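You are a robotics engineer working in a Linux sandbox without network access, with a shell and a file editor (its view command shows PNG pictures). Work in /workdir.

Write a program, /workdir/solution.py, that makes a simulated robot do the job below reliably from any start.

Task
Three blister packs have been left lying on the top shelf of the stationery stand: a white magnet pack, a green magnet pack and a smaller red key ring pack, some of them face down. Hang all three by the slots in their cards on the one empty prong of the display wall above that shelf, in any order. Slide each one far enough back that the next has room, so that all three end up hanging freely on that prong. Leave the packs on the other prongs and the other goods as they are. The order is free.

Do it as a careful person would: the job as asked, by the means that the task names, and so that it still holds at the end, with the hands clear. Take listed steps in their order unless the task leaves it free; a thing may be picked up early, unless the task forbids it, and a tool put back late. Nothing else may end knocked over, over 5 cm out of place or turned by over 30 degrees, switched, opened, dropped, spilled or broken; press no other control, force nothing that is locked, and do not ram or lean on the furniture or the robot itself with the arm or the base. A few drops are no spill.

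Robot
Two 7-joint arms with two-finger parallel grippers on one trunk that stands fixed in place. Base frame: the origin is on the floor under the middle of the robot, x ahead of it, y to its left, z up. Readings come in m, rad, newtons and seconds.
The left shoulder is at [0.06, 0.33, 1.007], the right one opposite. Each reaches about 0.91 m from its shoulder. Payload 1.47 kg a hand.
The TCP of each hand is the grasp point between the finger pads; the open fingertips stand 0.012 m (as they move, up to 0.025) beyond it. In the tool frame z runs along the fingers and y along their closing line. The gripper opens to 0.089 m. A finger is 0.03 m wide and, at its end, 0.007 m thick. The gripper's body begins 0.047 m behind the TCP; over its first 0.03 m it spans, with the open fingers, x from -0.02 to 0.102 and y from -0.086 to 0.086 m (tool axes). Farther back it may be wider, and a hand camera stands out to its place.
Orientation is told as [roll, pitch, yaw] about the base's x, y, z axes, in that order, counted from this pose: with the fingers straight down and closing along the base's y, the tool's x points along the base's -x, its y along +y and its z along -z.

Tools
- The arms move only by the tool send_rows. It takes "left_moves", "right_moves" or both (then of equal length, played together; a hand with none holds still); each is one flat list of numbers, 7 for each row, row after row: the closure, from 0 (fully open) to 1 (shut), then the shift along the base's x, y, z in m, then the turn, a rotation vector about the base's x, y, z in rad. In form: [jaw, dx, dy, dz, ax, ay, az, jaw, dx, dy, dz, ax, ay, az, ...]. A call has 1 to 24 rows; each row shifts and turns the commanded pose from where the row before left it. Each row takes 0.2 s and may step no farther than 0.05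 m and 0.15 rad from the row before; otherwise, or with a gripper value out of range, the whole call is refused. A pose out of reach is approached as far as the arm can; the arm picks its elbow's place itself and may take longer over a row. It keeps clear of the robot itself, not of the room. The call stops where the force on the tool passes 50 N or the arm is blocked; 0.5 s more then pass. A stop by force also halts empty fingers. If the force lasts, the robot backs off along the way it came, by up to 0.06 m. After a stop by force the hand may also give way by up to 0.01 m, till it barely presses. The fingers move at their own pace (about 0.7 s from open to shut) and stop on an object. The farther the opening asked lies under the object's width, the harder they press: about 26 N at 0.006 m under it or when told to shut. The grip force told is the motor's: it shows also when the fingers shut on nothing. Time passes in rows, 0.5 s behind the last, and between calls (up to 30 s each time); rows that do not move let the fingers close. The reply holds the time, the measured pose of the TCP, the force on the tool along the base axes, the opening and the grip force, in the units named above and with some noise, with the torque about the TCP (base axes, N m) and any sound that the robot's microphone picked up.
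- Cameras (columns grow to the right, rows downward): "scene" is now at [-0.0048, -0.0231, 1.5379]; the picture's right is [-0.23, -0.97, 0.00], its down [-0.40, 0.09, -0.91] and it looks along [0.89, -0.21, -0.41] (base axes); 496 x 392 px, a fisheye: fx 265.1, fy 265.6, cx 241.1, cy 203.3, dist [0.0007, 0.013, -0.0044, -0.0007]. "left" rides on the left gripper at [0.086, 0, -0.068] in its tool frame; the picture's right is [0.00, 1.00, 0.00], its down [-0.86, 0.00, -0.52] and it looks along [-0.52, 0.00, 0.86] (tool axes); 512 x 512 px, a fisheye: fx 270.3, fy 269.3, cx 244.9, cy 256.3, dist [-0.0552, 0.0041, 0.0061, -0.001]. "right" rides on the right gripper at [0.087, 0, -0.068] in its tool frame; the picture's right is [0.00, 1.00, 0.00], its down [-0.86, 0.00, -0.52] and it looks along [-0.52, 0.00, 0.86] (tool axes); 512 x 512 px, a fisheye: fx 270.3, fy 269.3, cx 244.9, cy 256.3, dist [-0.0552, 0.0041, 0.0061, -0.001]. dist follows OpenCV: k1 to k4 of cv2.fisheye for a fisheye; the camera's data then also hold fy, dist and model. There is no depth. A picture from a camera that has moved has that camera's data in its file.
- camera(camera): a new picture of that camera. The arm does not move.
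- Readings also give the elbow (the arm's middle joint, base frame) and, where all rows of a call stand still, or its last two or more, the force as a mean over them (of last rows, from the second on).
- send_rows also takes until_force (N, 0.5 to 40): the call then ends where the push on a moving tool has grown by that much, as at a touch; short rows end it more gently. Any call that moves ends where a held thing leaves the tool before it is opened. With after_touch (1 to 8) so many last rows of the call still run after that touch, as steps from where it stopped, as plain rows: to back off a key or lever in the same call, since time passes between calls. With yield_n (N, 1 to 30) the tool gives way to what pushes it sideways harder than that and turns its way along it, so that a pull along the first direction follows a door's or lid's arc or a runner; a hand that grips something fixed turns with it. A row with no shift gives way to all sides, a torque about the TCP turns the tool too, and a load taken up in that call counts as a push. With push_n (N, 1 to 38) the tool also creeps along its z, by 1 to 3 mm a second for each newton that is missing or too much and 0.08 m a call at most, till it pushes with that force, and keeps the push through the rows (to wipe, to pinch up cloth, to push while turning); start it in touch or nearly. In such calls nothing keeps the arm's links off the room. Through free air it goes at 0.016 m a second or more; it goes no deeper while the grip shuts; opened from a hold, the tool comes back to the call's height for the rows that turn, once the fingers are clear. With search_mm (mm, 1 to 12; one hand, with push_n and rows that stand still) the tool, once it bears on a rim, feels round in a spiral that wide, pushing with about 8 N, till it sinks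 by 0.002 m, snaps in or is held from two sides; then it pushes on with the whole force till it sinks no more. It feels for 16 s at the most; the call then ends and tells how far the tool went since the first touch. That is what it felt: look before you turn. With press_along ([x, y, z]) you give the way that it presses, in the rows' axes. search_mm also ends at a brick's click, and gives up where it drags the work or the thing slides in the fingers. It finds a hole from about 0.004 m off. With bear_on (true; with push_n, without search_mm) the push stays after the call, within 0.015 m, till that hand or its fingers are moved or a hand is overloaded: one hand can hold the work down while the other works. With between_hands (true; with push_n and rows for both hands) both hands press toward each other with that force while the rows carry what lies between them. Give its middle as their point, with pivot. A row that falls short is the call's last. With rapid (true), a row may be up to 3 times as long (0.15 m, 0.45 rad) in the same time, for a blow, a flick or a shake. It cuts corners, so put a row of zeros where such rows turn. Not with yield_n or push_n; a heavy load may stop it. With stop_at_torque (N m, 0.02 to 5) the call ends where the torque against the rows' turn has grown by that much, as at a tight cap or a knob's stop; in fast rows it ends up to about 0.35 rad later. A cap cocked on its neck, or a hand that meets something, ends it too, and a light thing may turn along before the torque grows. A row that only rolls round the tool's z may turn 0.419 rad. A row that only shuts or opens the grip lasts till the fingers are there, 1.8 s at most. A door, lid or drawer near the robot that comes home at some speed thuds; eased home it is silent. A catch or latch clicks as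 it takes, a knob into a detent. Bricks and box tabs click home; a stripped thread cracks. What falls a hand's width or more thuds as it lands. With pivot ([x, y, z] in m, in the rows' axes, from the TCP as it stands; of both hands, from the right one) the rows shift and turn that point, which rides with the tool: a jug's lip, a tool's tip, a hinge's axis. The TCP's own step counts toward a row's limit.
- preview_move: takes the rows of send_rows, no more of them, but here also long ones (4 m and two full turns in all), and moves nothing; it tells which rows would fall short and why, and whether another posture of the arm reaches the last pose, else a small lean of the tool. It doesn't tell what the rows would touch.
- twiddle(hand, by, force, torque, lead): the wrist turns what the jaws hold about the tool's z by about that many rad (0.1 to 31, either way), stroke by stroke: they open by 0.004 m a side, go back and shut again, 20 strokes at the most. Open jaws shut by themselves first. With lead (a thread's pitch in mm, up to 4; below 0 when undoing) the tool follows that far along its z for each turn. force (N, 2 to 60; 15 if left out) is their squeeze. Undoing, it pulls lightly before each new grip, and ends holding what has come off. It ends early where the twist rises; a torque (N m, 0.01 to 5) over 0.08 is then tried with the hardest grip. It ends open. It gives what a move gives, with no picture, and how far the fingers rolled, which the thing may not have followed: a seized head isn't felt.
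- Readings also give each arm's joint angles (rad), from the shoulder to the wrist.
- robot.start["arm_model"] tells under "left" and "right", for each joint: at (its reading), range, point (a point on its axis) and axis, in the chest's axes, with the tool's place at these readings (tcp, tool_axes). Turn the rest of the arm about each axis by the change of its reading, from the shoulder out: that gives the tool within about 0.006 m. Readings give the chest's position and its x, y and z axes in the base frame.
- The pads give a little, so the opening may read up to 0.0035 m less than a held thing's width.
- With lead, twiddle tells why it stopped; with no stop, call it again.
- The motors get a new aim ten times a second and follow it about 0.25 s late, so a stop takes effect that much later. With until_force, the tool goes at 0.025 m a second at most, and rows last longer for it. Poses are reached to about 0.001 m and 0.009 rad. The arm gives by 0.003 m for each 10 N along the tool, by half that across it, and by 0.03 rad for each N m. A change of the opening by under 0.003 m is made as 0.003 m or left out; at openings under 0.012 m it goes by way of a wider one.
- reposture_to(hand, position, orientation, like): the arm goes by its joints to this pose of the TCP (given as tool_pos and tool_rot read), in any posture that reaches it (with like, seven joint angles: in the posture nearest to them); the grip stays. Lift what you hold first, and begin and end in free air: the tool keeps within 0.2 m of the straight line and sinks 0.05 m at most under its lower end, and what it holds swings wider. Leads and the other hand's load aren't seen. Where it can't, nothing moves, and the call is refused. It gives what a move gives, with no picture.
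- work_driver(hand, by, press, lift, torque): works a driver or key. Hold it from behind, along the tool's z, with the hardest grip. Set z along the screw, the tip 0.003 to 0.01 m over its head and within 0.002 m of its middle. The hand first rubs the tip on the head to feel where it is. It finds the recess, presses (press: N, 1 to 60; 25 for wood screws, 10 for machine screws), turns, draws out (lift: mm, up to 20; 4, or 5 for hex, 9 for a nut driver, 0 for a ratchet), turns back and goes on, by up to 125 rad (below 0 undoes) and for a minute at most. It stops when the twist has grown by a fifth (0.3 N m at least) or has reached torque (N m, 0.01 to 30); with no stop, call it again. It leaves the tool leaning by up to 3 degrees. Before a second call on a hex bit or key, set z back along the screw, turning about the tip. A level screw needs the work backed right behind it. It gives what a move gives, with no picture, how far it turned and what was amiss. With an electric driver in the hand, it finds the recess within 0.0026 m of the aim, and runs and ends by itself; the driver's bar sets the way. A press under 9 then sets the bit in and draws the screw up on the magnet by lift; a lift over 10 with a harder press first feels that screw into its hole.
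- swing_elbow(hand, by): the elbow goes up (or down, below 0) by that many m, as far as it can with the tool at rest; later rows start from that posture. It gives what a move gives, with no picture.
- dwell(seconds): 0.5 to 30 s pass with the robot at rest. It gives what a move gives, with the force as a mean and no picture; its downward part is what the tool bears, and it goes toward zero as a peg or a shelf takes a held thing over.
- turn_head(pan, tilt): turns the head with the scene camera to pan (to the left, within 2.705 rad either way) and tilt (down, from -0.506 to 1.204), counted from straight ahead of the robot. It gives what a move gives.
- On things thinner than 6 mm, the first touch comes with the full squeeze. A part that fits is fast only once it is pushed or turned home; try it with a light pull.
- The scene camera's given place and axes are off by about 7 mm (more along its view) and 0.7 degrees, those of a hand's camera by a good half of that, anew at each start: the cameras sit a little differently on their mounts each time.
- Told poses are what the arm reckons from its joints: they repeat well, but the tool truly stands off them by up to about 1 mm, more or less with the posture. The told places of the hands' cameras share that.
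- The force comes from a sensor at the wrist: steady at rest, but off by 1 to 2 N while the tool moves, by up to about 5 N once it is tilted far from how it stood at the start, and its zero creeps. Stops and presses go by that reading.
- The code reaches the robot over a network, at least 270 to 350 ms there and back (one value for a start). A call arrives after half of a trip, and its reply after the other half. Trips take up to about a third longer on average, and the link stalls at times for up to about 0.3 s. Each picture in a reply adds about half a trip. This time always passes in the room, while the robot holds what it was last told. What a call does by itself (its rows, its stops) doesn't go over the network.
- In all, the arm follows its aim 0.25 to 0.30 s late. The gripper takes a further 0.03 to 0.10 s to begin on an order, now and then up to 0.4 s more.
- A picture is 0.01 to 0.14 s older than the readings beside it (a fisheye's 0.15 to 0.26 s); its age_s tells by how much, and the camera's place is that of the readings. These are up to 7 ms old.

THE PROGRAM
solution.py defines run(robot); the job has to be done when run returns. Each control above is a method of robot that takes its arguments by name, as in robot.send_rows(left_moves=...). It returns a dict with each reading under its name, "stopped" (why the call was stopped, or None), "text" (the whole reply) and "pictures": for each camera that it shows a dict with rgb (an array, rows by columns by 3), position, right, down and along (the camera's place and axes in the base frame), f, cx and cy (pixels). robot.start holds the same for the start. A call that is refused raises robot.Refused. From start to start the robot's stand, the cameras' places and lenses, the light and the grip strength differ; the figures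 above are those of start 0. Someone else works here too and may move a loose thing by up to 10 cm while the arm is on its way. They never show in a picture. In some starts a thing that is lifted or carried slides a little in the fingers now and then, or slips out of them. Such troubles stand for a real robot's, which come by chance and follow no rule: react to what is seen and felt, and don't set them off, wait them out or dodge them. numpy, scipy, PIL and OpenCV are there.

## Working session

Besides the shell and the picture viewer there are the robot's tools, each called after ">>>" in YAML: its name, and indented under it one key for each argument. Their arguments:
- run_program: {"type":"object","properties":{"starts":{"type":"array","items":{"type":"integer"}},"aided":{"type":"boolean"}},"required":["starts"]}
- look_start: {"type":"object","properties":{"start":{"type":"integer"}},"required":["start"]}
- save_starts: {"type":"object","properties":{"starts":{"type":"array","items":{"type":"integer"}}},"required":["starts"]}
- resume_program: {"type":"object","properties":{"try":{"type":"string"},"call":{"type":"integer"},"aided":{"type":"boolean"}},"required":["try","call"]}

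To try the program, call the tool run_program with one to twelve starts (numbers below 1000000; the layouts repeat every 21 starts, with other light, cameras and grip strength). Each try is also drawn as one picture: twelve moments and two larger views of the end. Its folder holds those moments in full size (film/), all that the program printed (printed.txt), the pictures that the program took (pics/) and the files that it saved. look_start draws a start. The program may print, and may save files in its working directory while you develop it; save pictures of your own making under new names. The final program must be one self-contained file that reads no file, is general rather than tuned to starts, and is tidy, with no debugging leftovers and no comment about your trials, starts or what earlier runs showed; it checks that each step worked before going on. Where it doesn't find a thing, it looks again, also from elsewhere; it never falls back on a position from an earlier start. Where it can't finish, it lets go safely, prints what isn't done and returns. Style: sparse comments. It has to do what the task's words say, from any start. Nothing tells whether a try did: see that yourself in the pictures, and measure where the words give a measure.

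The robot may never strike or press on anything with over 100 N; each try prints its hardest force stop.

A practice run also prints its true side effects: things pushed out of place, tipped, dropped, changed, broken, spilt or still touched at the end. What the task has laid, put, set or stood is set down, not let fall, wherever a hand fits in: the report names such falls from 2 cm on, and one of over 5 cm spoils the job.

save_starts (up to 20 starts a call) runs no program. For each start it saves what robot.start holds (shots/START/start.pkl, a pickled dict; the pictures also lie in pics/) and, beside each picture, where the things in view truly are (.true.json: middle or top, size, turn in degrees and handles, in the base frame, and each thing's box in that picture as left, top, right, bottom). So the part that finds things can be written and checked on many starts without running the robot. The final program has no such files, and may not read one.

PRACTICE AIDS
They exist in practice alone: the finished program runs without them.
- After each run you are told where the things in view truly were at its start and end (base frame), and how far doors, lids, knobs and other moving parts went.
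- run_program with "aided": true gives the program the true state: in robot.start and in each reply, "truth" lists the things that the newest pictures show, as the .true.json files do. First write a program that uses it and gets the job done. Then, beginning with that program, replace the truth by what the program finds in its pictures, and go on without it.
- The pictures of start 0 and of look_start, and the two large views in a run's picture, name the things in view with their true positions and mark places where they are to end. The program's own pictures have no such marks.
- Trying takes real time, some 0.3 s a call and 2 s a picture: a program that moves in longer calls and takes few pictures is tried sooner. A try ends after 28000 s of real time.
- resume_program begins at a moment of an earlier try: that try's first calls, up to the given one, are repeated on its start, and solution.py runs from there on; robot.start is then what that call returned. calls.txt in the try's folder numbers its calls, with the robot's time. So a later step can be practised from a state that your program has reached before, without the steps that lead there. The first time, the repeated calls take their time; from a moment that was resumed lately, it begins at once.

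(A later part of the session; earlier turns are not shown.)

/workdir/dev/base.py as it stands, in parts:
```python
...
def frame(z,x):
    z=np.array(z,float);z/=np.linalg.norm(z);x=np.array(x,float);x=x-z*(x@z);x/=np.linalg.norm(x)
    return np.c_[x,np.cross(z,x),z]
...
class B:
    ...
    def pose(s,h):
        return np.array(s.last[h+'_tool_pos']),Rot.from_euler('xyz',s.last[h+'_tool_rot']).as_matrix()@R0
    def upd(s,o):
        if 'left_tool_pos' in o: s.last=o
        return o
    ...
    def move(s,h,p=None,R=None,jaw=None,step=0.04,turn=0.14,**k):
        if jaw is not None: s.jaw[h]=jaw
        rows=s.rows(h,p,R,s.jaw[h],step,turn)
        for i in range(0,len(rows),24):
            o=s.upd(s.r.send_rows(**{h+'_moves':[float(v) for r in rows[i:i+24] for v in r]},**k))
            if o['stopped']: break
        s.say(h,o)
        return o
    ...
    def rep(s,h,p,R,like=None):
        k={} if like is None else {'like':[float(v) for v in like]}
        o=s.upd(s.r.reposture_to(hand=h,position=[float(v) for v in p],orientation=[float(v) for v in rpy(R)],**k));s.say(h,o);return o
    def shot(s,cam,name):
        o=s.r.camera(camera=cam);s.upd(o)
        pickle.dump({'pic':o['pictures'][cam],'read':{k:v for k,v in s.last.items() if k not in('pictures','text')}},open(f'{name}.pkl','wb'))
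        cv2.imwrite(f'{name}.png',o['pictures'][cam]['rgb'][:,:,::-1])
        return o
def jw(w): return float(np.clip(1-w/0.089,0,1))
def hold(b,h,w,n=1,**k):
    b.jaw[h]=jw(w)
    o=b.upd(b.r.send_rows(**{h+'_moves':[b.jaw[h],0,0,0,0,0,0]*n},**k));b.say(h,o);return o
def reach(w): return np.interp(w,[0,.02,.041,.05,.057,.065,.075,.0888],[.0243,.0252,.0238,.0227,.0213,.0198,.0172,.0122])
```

View /tmp/a.png

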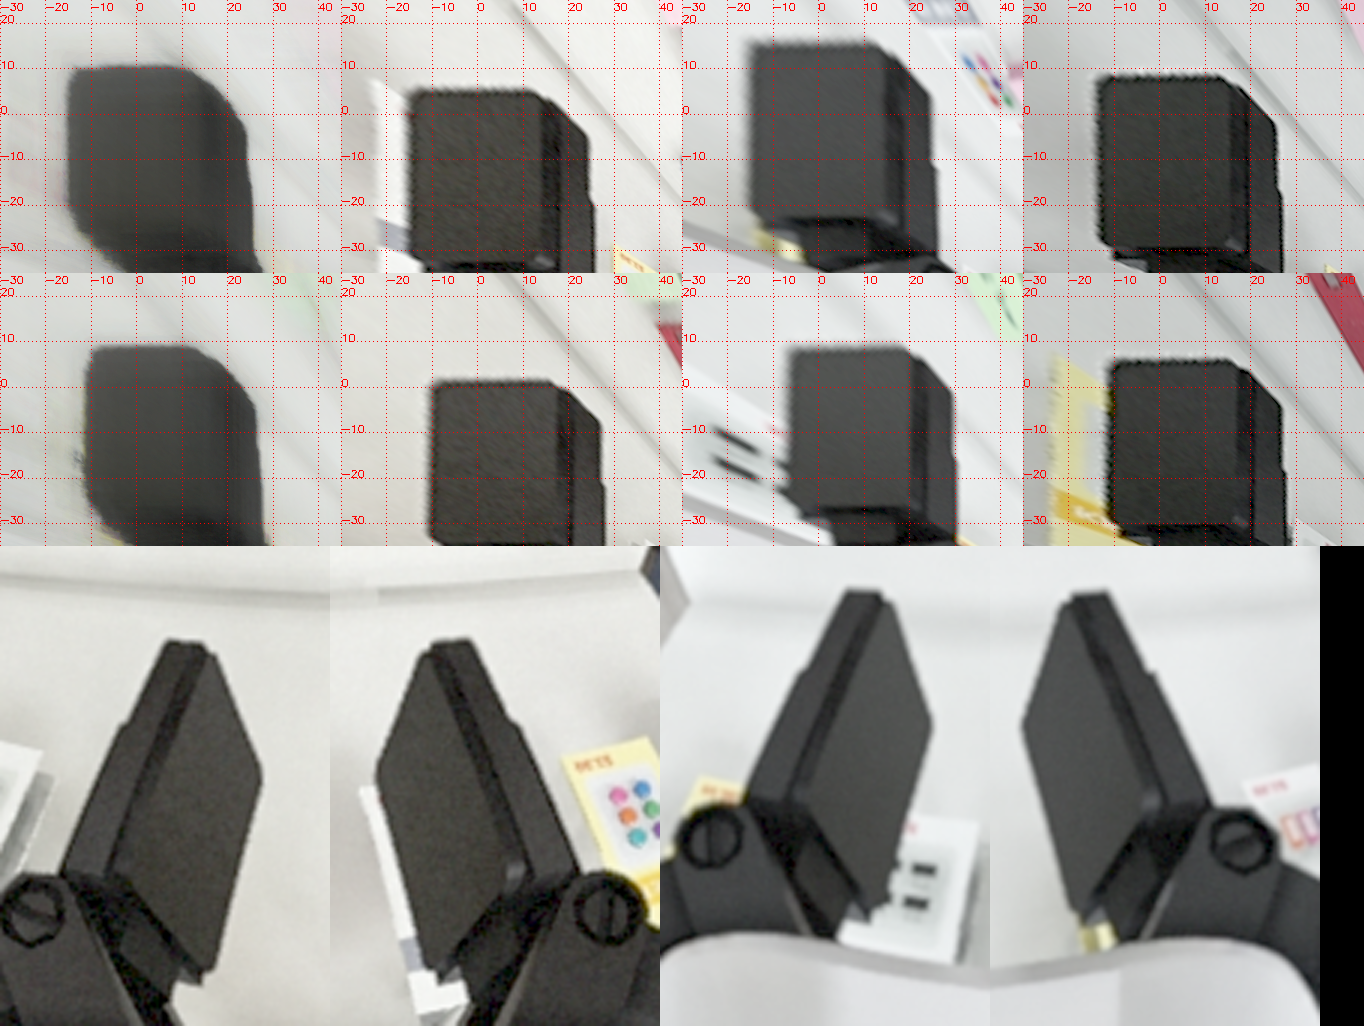

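```bash
cd /workdir; ls; ls dev; cat dev/base.py; cat dev/cam.py
```

```text
dev
pics
runs
shots
solution.py
start0
summ.py
base.py
cam.py
crop.py
e1.py
e2.py
e3.py
e4.py
e5.py
e6.py
kin.py
mont.py
t.py
t2.py
import numpy as np, cv2, pickle
from scipy.spatial.transform import Rotation as Rot
R0=np.diag([-1.,1,-1])
def frame(z,x):
    z=np.array(z,float);z/=np.linalg.norm(z);x=np.array(x,float);x=x-z*(x@z);x/=np.linalg.norm(x)
    return np.c_[x,np.cross(z,x),z]
def rpy(R): return Rot.from_matrix(R@R0.T).as_euler('xyz')
class B:
    def __init__(s,robot):
        s.r=robot;s.last=robot.start;s.jaw={h:1-robot.start[h+'_width']/0.089 for h in('left','right')};s.n=0
        s.jaw={h:float(np.clip(v,0,1)) for h,v in s.jaw.items()}
    def pose(s,h):
        return np.array(s.last[h+'_tool_pos']),Rot.from_euler('xyz',s.last[h+'_tool_rot']).as_matrix()@R0
    def upd(s,o):
        if 'left_tool_pos' in o: s.last=o
        return o
    def rows(s,h,p,R,jaw,step,turn):
        p0,R1=s.pose(h)
        d=np.zeros(3) if p is None else np.array(p)-p0
        w=np.zeros(3) if R is None else Rot.from_matrix(R@R1.T).as_rotvec()
        n=int(max(1,np.ceil(np.linalg.norm(d)/step),np.ceil(np.linalg.norm(w)/turn)))
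        return [[jaw,*(d/n),*(w/n)]]*n
    def move(s,h,p=None,R=None,jaw=None,step=0.04,turn=0.14,**k):
        if jaw is not None: s.jaw[h]=jaw
        rows=s.rows(h,p,R,s.jaw[h],step,turn)
        for i in range(0,len(rows),24):
            o=s.upd(s.r.send_rows(**{h+'_moves':[float(v) for r in rows[i:i+24] for v in r]},**k))
            if o['stopped']: break
        s.say(h,o)
        return o
    def say(s,h,o):
        print(h,o['time'],'stop',(o['stopped'] or '')[15:70],o[h+'_tool_pos'],o[h+'_tool_rot'],'F',o[h+'_wrist_force'],'T',o[h+'_wrist_torque'],'w',o[h+'_width'],o[h+'_grasp_force'],*(['q',np.round(o[h+'_joint angles'],2).tolist()] if getattr(s,'q',0) else []))
    def rep(s,h,p,R,like=None):
        k={} if like is None else {'like':[float(v) for v in like]}
        o=s.upd(s.r.reposture_to(hand=h,position=[float(v) for v in p],orientation=[float(v) for v in rpy(R)],**k));s.say(h,o);return o
    def shot(s,cam,name):
        o=s.r.camera(camera=cam);s.upd(o)
        pickle.dump({'pic':o['pictures'][cam],'read':{k:v for k,v in s.last.items() if k not in('pictures','text')}},open(f'{name}.pkl','wb'))
        cv2.imwrite(f'{name}.png',o['pictures'][cam]['rgb'][:,:,::-1])
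        return o
def jw(w): return float(np.clip(1-w/0.089,0,1))
def hold(b,h,w,n=1,**k):
    b.jaw[h]=jw(w)
    o=b.upd(b.r.send_rows(**{h+'_moves':[b.jaw[h],0,0,0,0,0,0]*n},**k));b.say(h,o);return o
def reach(w): return np.interp(w,[0,.02,.041,.05,.057,.065,.075,.0888],[.0243,.0252,.0238,.0227,.0213,.0198,.0172,.0122])
import numpy as np, cv2, pickle
def axes(p): return np.c_[p['right'],p['down'],p['along']]
def project(p,P):
    q=(np.asarray(P,float)-p['position'])@axes(p)
    r=np.hypot(q[...,0],q[...,1])+1e-12;t=np.arctan2(r,q[...,2]);k=p['dist']
    d=t*(1+k[0]*t**2+k[1]*t**4+k[2]*t**6+k[3]*t**8)/r
    return np.stack([p['cx']+p['f']*d*q[...,0],p['cy']+p['fy']*d*q[...,1]],-1)
def ray(p,uv):
    uv=np.asarray(uv,float);x=(uv[...,0]-p['cx'])/p['f'];y=(uv[...,1]-p['cy'])/p['fy'];d=np.hypot(x,y)+1e-12;t=d.copy();k=p['dist']
    for _ in range(8): t=t-(t*(1+k[0]*t**2+k[1]*t**4+k[2]*t**6+k[3]*t**8)-d)/(1+3*k[0]*t**2+5*k[1]*t**4+7*k[2]*t**6+9*k[3]*t**8)
    return np.stack([np.sin(t)*x/d,np.sin(t)*y/d,np.cos(t)],-1)@axes(p).T
def ortho(p,o,u,v,ur,vr,res,grid=None):
    a=np.arange(ur[0],ur[1]+1e-9,res);b=np.arange(vr[0],vr[1]+1e-9,res)
    P=np.array(o,float)+a[None,:,None]*np.array(u,float)+b[:,None,None]*np.array(v,float)
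    m=project(p,P).astype(np.float32)
    im=cv2.remap(p['rgb'],m[...,0],m[...,1],cv2.INTER_CUBIC)
    if grid:
        for g in np.arange(np.ceil(ur[0]/grid)*grid,ur[1],grid):
            i=int(round((g-ur[0])/res)); im[::6,min(i,im.shape[1]-1)]=(0,0,255); cv2.putText(im,'%d'%round(g*1000),(i+1,10),0,0.35,(0,0,255))
        for g in np.arange(np.ceil(vr[0]/grid)*grid,vr[1],grid):
            i=int(round((g-vr[0])/res)); im[min(i,im.shape[0]-1),::6]=(0,0,255); cv2.putText(im,'%d'%round(g*1000),(1,i-1),0,0.35,(0,0,255))
    return im
def load(f): return pickle.load(open(f,'rb'))['pic']
def save(f,rows):
    rows=[r if isinstance(r,list) else [r] for r in rows]
    W=np.zeros((sum(max(i.shape[0] for i in r) for r in rows),max(sum(i.shape[1] for i in r) for r in rows),3),np.uint8);y=0
    for r in rows:
        x=0
        for i in r:
            if i.ndim==2: i=np.dstack([i]*3)
            W[y:y+i.shape[0],x:x+i.shape[1]]=i;x+=i.shape[1]
        y+=max(i.shape[0] for i in r)
    cv2.imwrite(f,W[:,:,::-1])
```

```bash
cd /workdir; cat dev/e6.py; cat dev/t.py; cat dev/kin.py; cat dev/mont.py; cat dev/crop.py; ls runs; ls runs/009_start0; cat shots/0/pics/*left.true.json | head -c 2500
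```

```text
def run(robot):
    b=B(robot);b.q=1
    say=b.say;quiet=lambda h,o:(say(h,o) if o['stopped'] and 'changed' not in o['stopped'] else None)
    b.say=quiet
    b.move('left',[0.3,0.35,1.15])
    h='right';R=frame([0,0,-1],[0,1,0]);g=np.array([0.53,-0.1257,0.785])
    b.move(h,g+[-0.03,0,0.2],R,jaw=jw(0.068));b.move(h,g+[0,0,0.035],R)
    b.move(h,g+[0,0,0.01],R,step=0.003,until_force=2)
    b.move(h,b.pose(h)[0]-[0,0,0.0005],R)
    for d in (0.003,-0.004): hold(b,h,0.058+d)
    say(h,b.last);z=b.pose(h)[0][2]
    R2=frame([0,0,-1],[1,0,0])
    def rel(d,w=(0,0,0),n=1,**k):
        o=b.upd(robot.send_rows(**{h+'_moves':[b.jaw[h],*(np.array(d)/n),*(np.array(w)/n)]*n},**k));say(h,o);return o
    rel([0,0.07,0],n=5)
    rel([0,0,0],[0,0,-np.pi/2],n=14)
    rel([-0.53+0.42-0.045+0.0673,0,0],n=8)
    hold(b,h,0.07);b.move(h,b.pose(h)[0]+[0,0,0.06]);b.shot(h,'edge')
    b.move(h,b.pose(h)[0]+[-0.08,0,0.08],jaw=jw(0.025))
    P=frame([1,0,0],[0,1,0])
    b.say=say
    p=np.array([0.35,-0.0557,0.787])
    try: b.rep(h,p+[0,0,0.08],P,like=[1.3,0.7,-0.1,2.6,-1.9,1.5,1.6])
    except robot.Refused as e: print(e)
    b.move(h,p,P,step=0.02);b.shot(h,'pre')
    b.move('left',[0.40,0.08,1.0],frame([0,0,-1],[0,-1,0]));b.shot('left','top0')
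    b.move(h,[0.408-0.0245,-0.0557,0.787],P,step=0.005,until_force=4);b.shot(h,'in')
    hold(b,h,0);hold(b,h,0,2);b.shot(h,'shut');b.shot('left','top1')
    O=frame([np.cos(.7),0,-np.sin(.7)],[0,-1,0])
    b.move('left',[0.45,0.2,1.2]);b.move('left',[0.565,0.086,1.291],O);b.shot('left','obs0')
    b.move(h,[0.385,-0.0557,0.80],P,step=0.01)
    b.move(h,[0.47,-0.05,0.90],P)
    P2=frame([1,0,0],[0,-1,0])
    for a in (np.pi/2,np.pi): b.move(h,[0.47,-0.05,0.92],Rot.from_rotvec([-a,0,0]).as_matrix()@P if 0 else Rot.from_rotvec([SG*a,0,0]).as_matrix()@P)
    b.shot(h,'rolled')
    for ph,s in ((1.0,[0.59,0,1.26]),(0.75,[0.59,0,1.25]),(0.45,[0.59,0,1.25])):
        u=np.array([np.sin(ph),0,np.cos(ph)]);b.move(h,np.array(s)-u*0.148,frame(u,[0,-1,0]));b.shot('left','obs%d'%(ph*100));b.shot(h,'own%d'%(ph*100))
    b.shot('scene','s')
SG=-1
from cam import *
from scipy.spatial.transform import Rotation as Rot
R0=np.diag([-1.,1,-1])
def totool(d,h):
    p=dict(d['pictures'][h]);t=np.array(d[h+'_tool_pos']);R=Rot.from_euler('xyz',d[h+'_tool_rot']).as_matrix()@R0
    p['position']=(p['position']-t)@R
    for k in('right','down','along'):p[k]=p[k]@R
    return p
if __name__=='__main__':
    P=[totool(pickle.load(open(f'../shots/{s}/start.pkl','rb')),h) for s in range(40) for h in('left','right')]
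    print(np.array([p['position'] for p in P]).mean(0),np.array([p['position'] for p in P]).std(0),np.array([p['along'] for p in P]).std(0), np.std([p['f'] for p in P]))
    rows=[]
    for sg in(1,-1):
        ims=[ortho(p,[0,sg*0.0444,0],[1,0,0],[0,0,-1],(-0.03,0.045),(-0.025,0.035),0.00022) for p in P]
        m=np.median(np.array(ims),0).astype(np.uint8)
        r=[m]+[ims[k] for k in (0,5,12)]
        r=[np.clip((i/255.)**0.5*255,0,255).astype(np.uint8) for i in r]
        for im in r:
            for g in np.arange(-30,45,10): im[::4,int(round((g+30)/.22))]=(255,0,0);cv2.putText(im,str(g),(int((g+30)/.22),10),0,.35,(255,0,0))
            for g in np.arange(-20,35,10): im[int(round((g+25)/.22)),::4]=(255,0,0);cv2.putText(im,str(-g),(0,int((g+25)/.22)),0,.35,(255,0,0))
        rows.append(r)
    rows.append([cv2.resize(np.clip((P[k]['rgb'][285:445,b:b+110]/255.)**.5*255,0,255).astype(np.uint8),None,fx=3,fy=3,interpolation=cv2.INTER_CUBIC) for k,b in((0,60),(0,325),(5,60),(5,325))])
    save('/tmp/a.png',rows)
import numpy as np, pickle
from scipy.spatial.transform import Rotation as Rot
from scipy.optimize import least_squares
M=pickle.load(open('/workdir/shots/0/start.pkl','rb'))['arm_model']
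CH=np.array([0,0,1.007])
def fk(h,q,pts=False):
    m=M[h];R=np.eye(3);t=np.zeros(3);P=[]
    for i in range(7):
        p=np.array(m['point'][i]);a=np.array(m['axis'][i]);a=a/np.linalg.norm(a)
        P.append(R@p+t+CH)
        Ri=Rot.from_rotvec(a*(q[i]-m['at'][i])).as_matrix()
        t=t+R@(p-Ri@p);R=R@Ri
    T=R@np.array(m['tool_axes']).T
    p=R@np.array(m['tcp'])+t+CH
    return (p,T,np.array(P)) if pts else (p,T)
def ik(h,p,R,q0,w=0.01):
    r=np.array(M[h]['range'])
    def f(q):
        a,b=fk(h,q);return np.r_[(a-p)*5,Rot.from_matrix(b@R.T).as_rotvec(),w*(q-q0)]
    s=least_squares(f,np.clip(q0,r[:,0]+.06,r[:,1]-.06),bounds=(r[:,0]+.05,r[:,1]-.05))
    return s.x,np.linalg.norm(s.fun[:6])
import sys
from PIL import Image
out=sys.argv[1];n=int(sys.argv[2]);sc=float(sys.argv[3]);fs=sys.argv[4:]
ims=[Image.open(f).convert('RGB') for f in fs]
w=int(max(i.width for i in ims)*sc);h=int(max(i.height for i in ims)*sc)
W=Image.new('RGB',(w*n,h*((len(ims)+n-1)//n)))
for k,i in enumerate(ims): W.paste(i.resize((int(i.width*sc),int(i.height*sc)),Image.LANCZOS),(w*(k%n),h*(k//n)))
W.save(out)
import sys
from PIL import Image
# out ncols  file:x0,y0,x1,y1,scale ...
out=sys.argv[1];n=int(sys.argv[2]);ims=[]
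for a in sys.argv[3:]:
    f,b=a.split(':');b=[float(v) for v in b.split(',')]
    i=Image.open(f).convert('RGB').crop([int(v) for v in b[:4]]);ims.append(i.resize((int(i.width*b[4]),int(i.height*b[4])),Image.BICUBIC))
rows=[ims[k:k+n] for k in range(0,len(ims),n)]
W=Image.new('RGB',(max(sum(i.width for i in r) for r in rows),sum(max(i.height for i in r) for r in rows)));y=0
for r in rows:
    x=0
    for i in r: W.paste(i,(x,y));x+=i.width
    y+=max(i.height for i in r)
W.save(out)
002_start1
004_start0
005_start0
006_start0
007_start0
008_start1
008_start10
008_start2
008_start3
008_start4
008_start5
008_start6
008_start7
008_start8
008_start9
009_start0
calls.txt
edge.pkl
edge.png
film
film.png
in.pkl
in.png
obs0.pkl
obs0.png
obs100.pkl
obs100.png
obs45.pkl
obs45.png
obs75.pkl
obs75.png
own100.pkl
own100.png
own45.pkl
own45.png
own75.pkl
own75.png
pics
pre.pkl
pre.png
printed.txt
rolled.pkl
rolled.png
s.pkl
s.png
shut.pkl
shut.png
solution.py
top0.pkl
top0.png
top1.pkl
top1.png
{"time_s": 0.0, "things": [{"name": "magnet pack", "centre": [0.56, 0.23, 0.785], "size": [0.09, 0.011, 0.17], "yaw": 180.0, "tilt": 90, "foot_top_z": [0.78, 0.791], "box": [261, 236, 329, 267]}, {"name": "empty shop hook", "top": [0.67, 0.0, 1.24], "size": [0.008, 0.1], "yaw": -90.0}, {"name": "magnet pack", "centre": [0.53, -0.108, 0.785], "size": [0.09, 0.011, 0.17], "yaw": 180.0, "tilt": 90, "foot_top_z": [0.78, 0.791], "box": [128, 226, 197, 259]}, {"name": "key ring pack", "centre": [0.53, -0.268, 0.785], "size": [0.065, 0.011, 0.11], "yaw": 180.0, "tilt": 90, "foot_top_z": [0.78, 0.791], "box": [90, 232, 129, 255]}, {"name": "twine pack", "centre": [0.649, 0.162, 1.402], "size": [0.09, 0.011, 0.17], "yaw": -90.0, "tilt": 0, "foot_top_z": [1.317, 1.487]}, {"name": "padlock pack", "centre":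 [0.649, 0.0, 1.402], "size": [0.09, 0.011, 0.17], "yaw": -90.0, "tilt": 0, "foot_top_z": [1.317, 1.487]}, {"name": "eraser pack", "centre": [0.649, -0.163, 1.402], "size": [0.09, 0.011, 0.17], "yaw": -90.0, "tilt": 0, "foot_top_z": [1.317, 1.487]}, {"name": "binder clip pack", "centre": [0.649, 0.162, 1.162], "size": [0.09, 0.011, 0.17], "yaw": -90.0, "tilt": 0, "foot_top_z": [1.077, 1.247], "box": [252, 367, 324, 452]}, {"name": "padlock pack", "centre": [0.679, 0.0, 1.402], "size": [0.09, 0.011, 0.17], "yaw": -90.0, "tilt": 0, "foot_top_z": [1.317, 1.487]}, {"name": "key tag pack", "centre": [0.649, -0.163, 1.162], "size": [0.09, 0.011, 0.17], "yaw": -90.0, "tilt": 0, "foot_top_z": [1.077, 1.247]}, {"name": "binder clip pack", "centre": [0.679, 0.162, 1.162], "size": [0.09, 0.011, 0.17], "yaw": -90.0, "tilt": 0, "foot_top_z": [1.077, 1.247], "box": [251, 375, 319, 456]}, {"name": "twine pack", "centre": [0.648, -0.325, 1.402], "size": [0.09, 0.011, 0.17], "yaw": -90.0, "tilt": 0, "foot_top_z": [1.317, 1.487], "box": [-16, 411, 47, 479]}, {"name": "eraser pack", "centre": [0.649, 0.325, 1.402], "size": [0.09, 0.011, 0.17], "yaw": -90.0, "tilt": 0, "foot_top_z": [1.317, 1.487]}, {"name": "binder clip pack", "centre": [0.648, -0.325, 1.162], "size": [0.09, 0.011, 0.17], "yaw": -90.0, "tilt": 0, "foot_top_z": [1.077, 1.247], "box": [3, 334, 94, 432]}, {"name": "key tag pack", "centre": [0.649, 0.325, 1.162], "size": [0.09, 0.011, 0.17], "yaw": -90.0, "tilt": 0, "foot_top_z": [1.077, 1.247], "box": [322, 358, 389, 447]}]}
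```

View /workdir/runs/009_start0/film.png

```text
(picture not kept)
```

```bash
cd /workdir/runs/009_start0; python ../../dev/mont.py /tmp/a.png 3 1.0 obs0.png obs100.png obs75.png obs45.png own75.png top1.png; cat printed.txt | cut -c1-260 | tail -25
```

```text
right 13.8 stop  [0.5309, -0.1252, 0.8101] [0.004, 0.004, -1.567] F [0.1, 0.6, 4.8] T [0.16, 0.05, -0.03] w 0.0583 15.4 q [0.59, 0.37, -0.19, 2.06, 0.1, 0.72, -1.24]
right 15.7 stop  [0.5302, -0.0563, 0.8098] [0.002, 0.004, -1.567] F [-1.2, -2.1, 5.2] T [0.14, -0.05, 0.02] w 0.0583 15.8 q [0.66, 0.45, -0.14, 1.92, 0.09, 0.77, -1.11]
right 19.3 stop  [0.5306, -0.0553, 0.8098] [0.002, 0.005, -3.136] F [-0.6, -1.0, 5.1] T [0.18, -0.05, 0.01] w 0.0583 16.0 q [0.92, 0.49, -0.43, 1.92, 0.27, 0.79, 0.34]
right 21.8 stop  [0.4433, -0.0554, 0.8097] [0.002, 0.005, -3.136] F [2.0, -0.2, 4.8] T [0.09, 0.1, -0.02] w 0.0583 15.8 q [1.06, 0.27, -0.44, 2.23, 0.18, 0.67, 0.49]
right 29.6 stop  [0.3498, -0.0561, 0.8668] [1.569, 0.003, -1.573] F [0.0, -1.3, -0.7] T [-0.1, -0.06, 0.22] w 0.0252 0.0 q [1.3, 0.31, 0.11, 2.68, -1.74, 1.58, 1.42]
right 31.3 stop  [0.3505, -0.0552, 0.7876] [1.571, -0.003, -1.565] F [-0.3, -1.3, -0.1] T [-0.1, 0.04, 0.22] w 0.0252 0.0 q [1.3, 0.65, 0.1, 2.54, -1.76, 1.64, 1.6]
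left 35.0 stop  [0.4002, 0.0797, 1.0] [0.005, -0.004, 1.576] F [-0.3, -0.5, 0.2] T [0.07, -0.05, 0.0] w 0.0888 0.0 q [0.43, -0.18, 0.19, 2.13, 0.04, 1.19, -0.96]
right 37.8 stop  [0.3836, -0.0552, 0.7863] [1.571, -0.004, -1.576] F [-0.5, -1.1, -0.7] T [-0.11, -0.06, 0.19] w 0.0252 0.0 q [1.25, 0.66, 0.04, 2.51, -1.85, 1.61, 1.59]
right 39.7 stop  [0.3839, -0.0555, 0.7871] [1.572, -0.002, -1.576] F [-0.1, -1.0, 0.9] T [-0.06, -0.06, 0.18] w 0.0029 22.6 q [1.25, 0.66, 0.04, 2.52, -1.85, 1.61, 1.59]
right 40.9 stop  [0.3839, -0.0556, 0.7871] [1.572, -0.002, -1.576] F [0.1, -0.7, 1.4] T [-0.06, -0.07, 0.17] w 0.0029 23.1 q [1.25, 0.66, 0.04, 2.52, -1.85, 1.61, 1.59]
left 44.0 stop  [0.4503, 0.1999, 1.2002] [0.002, 0.002, 1.573] F [-0.3, -0.4, -0.3] T [0.05, -0.05, 0.0] w 0.0888 0.1 q [0.31, -0.13, 0.01, 1.5, 0.0, 1.77, -1.25]
left 46.2 stop  [0.5646, 0.085, 1.291] [-0.871, -0.002, 1.564] F [-0.5, 0.2, 0.0] T [-0.04, -0.07, -0.01] w 0.0888 0.0 q [0.35, -0.17, 0.22, 1.66, -0.5, 0.93, -0.85]
right 48.0 stop  [0.3846, -0.0553, 0.7995] [1.571, -0.003, -1.567] F [-0.3, -1.1, -0.7] T [-0.1, -0.02, 0.17] w 0.0029 22.7 q [1.25, 0.6, 0.04, 2.55, -1.86, 1.6, 1.57]
right 49.6 stop  [0.4701, -0.0505, 0.8998] [1.573, 0.005, -1.567] F [-0.1, -1.7, -0.7] T [-0.11, -0.02, 0.26] w 0.0029 22.9 q [1.1, 0.27, -0.09, 2.56, -2.1, 1.39, 1.32]
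right 52.9 stop  [0.4705, -0.0505, 0.9206] [2.349, -1.566, -2.349] F [-0.4, -1.5, -1.0] T [-0.11, -0.05, 0.24] w 0.0029 22.7 q [1.14, 0.2, -0.14, 2.58, -2.1, 1.36, -0.3]
right 56.1 stop  [0.4702, -0.0505, 0.9204] [-1.571, 0.004, 1.574] F [-0.1, -1.1, -0.8] T [-0.1, -0.02, 0.19] w 0.0029 22.5 q [1.23, 0.2, -0.23, 2.58, -2.1, 1.34, -1.87]
right 59.0 stop  [0.465, 0.0004, 1.1807] [-2.142, -0.002, 1.567] F [-0.5, -1.8, -1.6] T [-0.27, -0.04, 0.26] w 0.0029 23.7 q [1.23, -0.03, -0.18, 2.44, -2.31, 1.7, -2.2]
right 61.5 stop  [0.4896, -0.0007, 1.1413] [-2.389, 0.004, 1.567] F [-0.6, -2.1, -1.4] T [-0.35, 0.06, 0.24] w 0.0029 23.2 q [1.25, 0.3, -0.3, 2.35, -2.39, 1.99, -1.97]
right 63.8 stop  [0.5255, 0.0008, 1.1167] [-2.698, 0.0, 1.581] F [-0.9, -1.5, -1.5] T [-0.32, 0.16, 0.13] w 0.0029 22.7 q [1.14, 0.69, -0.36, 2.08, -2.42, 2.25, -1.78]
```

View /tmp/a.png

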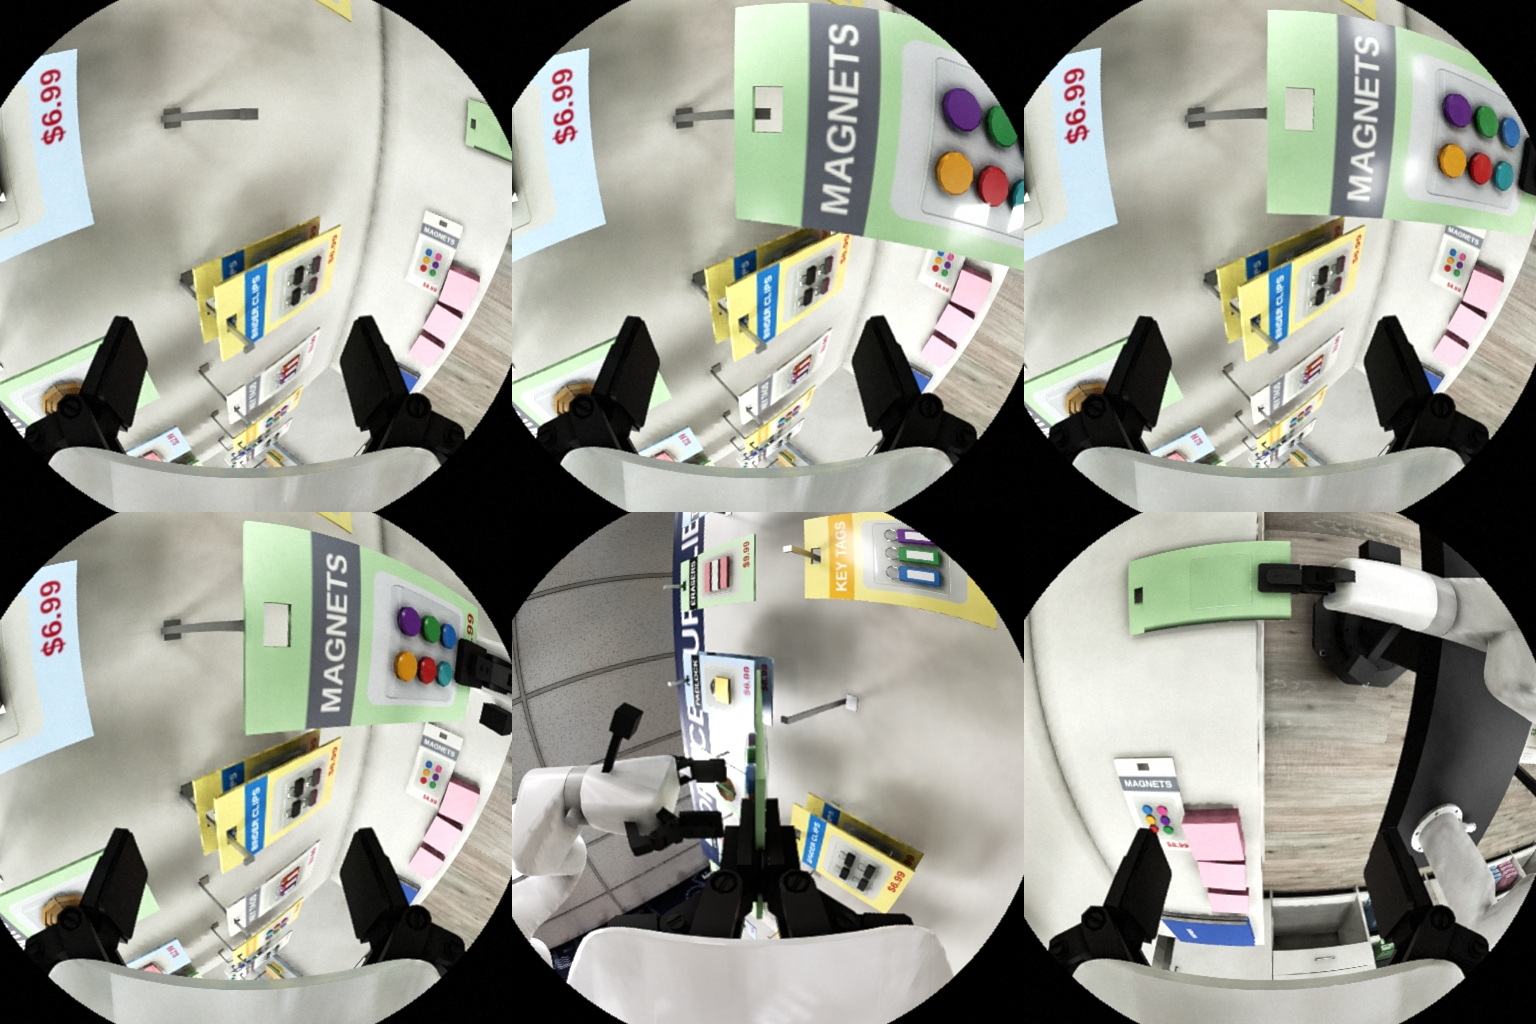

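```bash
cd /workdir/dev; cat > path.py <<'E'
import numpy as np
def boxpts(x0,x1,z0,z1,s=.25):
    a=np.arange(x0,x1+1e-6,s);b=np.arange(z0,z1+1e-6,s)
    return np.r_[np.c_[a,a*0+z0],np.c_[a,a*0+z1],np.c_[b*0+x0,b],np.c_[b*0+x1,b]]
H=np.r_[boxpts(0,4,-4,6),boxpts(0,100,-4,0,.5)]
def clear(x,z,ph):
    u=np.array([np.sin(ph),np.cos(ph)]);n=np.array([np.cos(ph),-np.sin(ph)])
    q=H-[x,z];a=q@u;b=q@n
    def d(a0,a1): 
        da=np.maximum(a0-a,a-a1);db=np.abs(b)-1.5
        return np.where((da<0)&(db<0),np.maximum(da,db),np.hypot(np.maximum(da,0),np.maximum(db,0))).min()
    return d(5.25,12.75),d(-150,-5.25)
if __name__=='__main__':
  for deg in (70,60,50,40,30,25,15):
    ph=np.radians(deg);u=np.array([np.sin(ph),np.cos(ph)]);n=np.array([np.cos(ph),-np.sin(ph)])
    out=[]
    for t in np.arange(-8,14,2):
        best=max((min(clear(*(np.array([2,1])+t*n+s*u),ph)),s) for s in np.arange(-5,9,.25) if (lambda c:True)(0))
        p=np.array([2,1])+t*n+best[1]*u
        out.append('(%.1f,%.1f)%.1f'%(*p,best[0]))
    print(deg,*out)
E
python path.py
```

```text
70 (0.4,8.9)3.8 (1.4,7.2)3.1 (1.6,5.1)2.7 (2.0,3.1)2.4 (2.7,1.3)1.6 (4.3,-0.3)0.1 (-1.1,-4.4)-1.0 (2.9,-5.1)-0.5 (8.5,-5.1)-0.5 (0.7,-10.1)0.4 (1.4,-12.0)2.2
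60 (-0.5,8.8)4.2 (0.7,7.2)3.1 (1.3,5.2)2.5 (1.9,3.2)1.9 (2.0,1.0)1.8 (3.2,-0.6)0.7 (5.1,-1.8)-0.4 (8.7,-2.1)-0.4 (12.7,-2.1)-0.4 (8.9,-6.5)-0.8 (3.7,-11.9)0.2
50 (-1.6,8.4)4.6 (-0.1,7.0)3.2 (0.8,5.2)2.3 (1.5,3.2)1.5 (2.0,1.0)1.1 (2.7,-1.0)1.2 (4.8,-1.9)0.3 (7.8,-2.0)0.2 (10.8,-2.1)0.3 (14.0,-2.0)0.2 (16.4,-2.6)-0.2
40 (-2.7,7.9)4.9 (-1.3,6.4)3.4 (0.1,4.9)2.1 (1.1,3.1)1.1 (2.0,1.0)0.2 (2.9,-1.1)1.1 (4.7,-2.0)1.0 (7.2,-2.1)1.0 (9.9,-2.0)1.0 (12.6,-2.0)1.0 (15.2,-1.9)1.0
30 (-3.7,7.2)5.0 (-2.2,5.7)3.5 (-0.7,4.3)2.0 (0.6,2.6)0.7 (2.0,1.0)-0.1 (3.4,-0.6)0.7 (4.8,-2.1)1.7 (7.2,-2.0)1.8 (9.6,-1.9)1.7 (11.8,-2.1)1.8 (14.1,-2.0)1.8
25 (-4.1,6.9)4.9 (-2.6,5.3)3.5 (-1.1,3.8)1.9 (0.4,2.3)0.4 (2.0,1.0)-0.1 (3.6,-0.3)0.4 (5.1,-1.8)1.9 (7.2,-2.0)2.1 (9.5,-1.9)2.1 (11.6,-2.1)2.0 (13.8,-2.0)2.1
15 (-5.0,5.7)4.9 (-3.3,4.5)3.2 (-1.6,3.0)1.5 (0.0,1.3)-0.0 (2.0,1.0)-0.1 (4.0,0.7)-0.0 (5.6,-1.0)1.5 (7.4,-2.0)2.7 (9.5,-2.0)2.7 (11.5,-2.1)2.6 (13.6,-2.1)2.6
```

```bash
cd /workdir/dev; cat > e7.py <<'E'
def run(robot):
    b=B(robot);log=open('log.txt','w')
    def say(h,o):
        print(h[0],o['time'],(o['stopped'] or '')[15:60],o[h+'_tool_pos'],o[h+'_tool_rot'],'F',o[h+'_wrist_force'],'T',o[h+'_wrist_torque'],'w',o[h+'_width'],'q',np.round(o[h+'_joint angles'],1).tolist(),file=log,flush=True)
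    b.say=say
    def note(*a): print(*a,file=log,flush=True)
    def tr(o,near):
        c=[t for t in o['truth'] if t['name'] in('magnet pack','key ring pack')]
        t=min(c,key=lambda t:np.linalg.norm(np.array(t['centre'])-near));note('  TRUE',t['centre'],t['yaw'],t['tilt']);return t
    def down(a): return frame([0,0,-1],[np.cos(a),np.sin(a),0])
    def rel(h,d,w=(0,0,0),n=1,**k):
        o=b.upd(robot.send_rows(**{h+'_moves':[b.jaw[h],*(np.array(d)/n),*(np.array(w)/n)]*n},**k));say(h,o);return o
    def path(h,poses,**k):
        p0,R1=b.pose(h);rows=[]
        for p,R in poses:
            rows+=[b.jaw[h],*(p-p0),*Rot.from_matrix(R@R1.T).as_rotvec()];p0,R1=p,R
        o=b.upd(robot.send_rows(**{h+'_moves':[float(v) for v in rows]},**k));say(h,o);return o
    b.move('left',[0.48,0.17,1.06]);b.move('right',[0.48,-0.17,1.06])
    b.shot('left','surveyL');b.shot('right','surveyR')
    b.move('left',[0.3,0.35,1.15])
    O=frame([np.cos(.7),0,-np.sin(.7)],[0,-1,0])
    for name,h,c,a0,L,off,ov,gap,up,depth in(('g','right',[0.53,-0.108],np.pi/2,.17,.0175,.045,.038,0,.070),('r','right',[0.53,-0.268],np.pi/2,.11,.0115,.028,.022,0,.048),('w','left',[0.56,0.23],-np.pi/2,.17,.0175,.045,.038,1,.026)):
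        note('=====',name)
        g=np.array([c[0],c[1]-off*np.sin(a0),0.791+reach(gap)]);R=down(a0)
        b.move(h,[0.45,g[1],1.0],R);b.move(h,g+[0,0,0.09],R,jaw=jw(gap));tr(b.shot(h,name+'hover'),g)
        b.move(h,g+[0,0,0.008],R);b.move(h,g+[0,0,-0.01],R,step=0.003,until_force=2)
        rel(h,[0,0,-0.002]);rel(h,[0,0,0],n=3)
        rel(h,[0,-0.02-g[1],0],n=12,push_n=6);tr(b.shot(h,name+'d1'),g)
        rel(h,[0,0,0],[0,0,-a0],n=14,push_n=6);tr(b.shot(h,name+'d2'),[0.53,0,0.79])
        rel(h,[0.42-ov+L/2-off-g[0],0,0],n=10,push_n=6)
        rel(h,[0,0,0.09],n=3);t=tr(b.shot(h,name+'edge'),[0.45,0,0.79])
        if h=='right': b.move(h,[0.36,-0.05,0.98],jaw=jw(0.025))
        c=np.array(t['centre']);ya=np.radians((t['yaw']+180)%180-90);u=np.array([np.cos(ya),np.sin(ya),0]);side=np.cross([0,0,1],u)
        b.move('left',[0.42,c[1]+0.13,0.98],down(-np.pi/2),jaw=0.0)
        h='right';P=frame(u,side*(-1 if up else 1));c[2]=0.7845 if up else 0.7875
        grip=c-u*(L/2-(0.033 if L>.15 else 0.019)+0.025)
        b.jaw[h]=jw(0.025)
        b.rep(h,grip-u*0.05+[0,0,0.08],P,like=[1.3,0.7,-0.1,2.6,-1.9,1.5,-1.5 if up else 1.6]);hold(b,h,0.025)
        b.move(h,grip-u*0.05,P,step=0.02);b.shot('left',name+'top0')
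        b.move(h,grip,P,step=0.005,until_force=4);hold(b,h,0);hold(b,h,0,2);t=tr(b.shot('left',name+'top1'),c)
        p,R=b.pose(h);c[:2]=t['centre'][:2];slot=(c+u*(L/2-0.01275)-p)@R;slot[1]=0;note('slot',slot)
        b.move('left',[0.45,0.2,1.2]);b.move('left',[0.565,0.086,1.291],O);b.shot('left',name+'obs0')
        b.move(h,p+[0,0,0.015],step=0.01);b.move(h,[0.47,-0.02,0.90],P)
        if not up:
            for a in (np.pi/2,np.pi): b.move(h,[0.47,-0.02,0.92],Rot.from_rotvec(-a*u).as_matrix()@P)
        def at(x,z,deg):
            ph=np.radians(deg);R=frame([np.sin(ph),0,np.cos(ph)],[0,-1,0]);return np.array([0.62+x/1000,0,1.24+z/1000])-R@slot,R
        b.move(h,*at(-40,10,58));b.move(h,*at(-8,18,58),step=0.01);tr(b.shot('left',name+'obs1'),[0.55,0,1.2])
        for k in range(2):
            b.move(h,*at(-1,10,58));p,R=b.pose(h);note('  slot at',np.round((p+R@slot-[0.62,0,1.24])*1000,1))
        b.shot('left',name+'obs2');b.shot(h,name+'own2')
        for wp in ([(0.7,7.2,58),(1.3,5.2,58),(1.9,3.2,58),(2,1,58)],[(2.4,0.1,54),(2.7,-0.6,50),(3,-1,45),(3.3,-1.3,40)],[(4,-1.7,35),(4.8,-2.1,30),(7,-2,26),(10,-2,26)]):
            path(h,[at(*w) for w in wp],until_force=6);p,R=b.pose(h);note('  slot at',np.round((p+R@slot-[0.62,0,1.24])*1000,1))
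            b.shot('left',name+'obs%d'%wp[-1][2])
        b.move(h,*at(depth*1000,-2,26),step=0.005,until_force=6);b.shot('left',name+'back')
        hold(b,h,0.02);tr(b.shot(h,name+'open'),[0.65,0,1.15])
        p,R=b.pose(h);b.move(h,p-R[:,2]*0.05,step=0.005);tr(b.shot(h,name+'out'),[0.62+depth,0,1.15])
        b.move(h,[0.42,-0.05,1.0],R);tr(b.shot('left',name+'hung'),[0.62+depth,0,1.15]);b.shot(h,name+'hungown')
        b.move('left',[0.45,0.2,1.2],down(-np.pi/2));b.move('left',[0.3,0.35,1.15])
        b.rep(h,[0.38,-0.2,1.0],down(np.pi/2),like=[0.6,0.2,-0.2,2.1,0.1,1.0,-1.2])
    b.shot('scene','end')
E
cat base.py e7.py > ../solution.py
```

```text
(no output)
```

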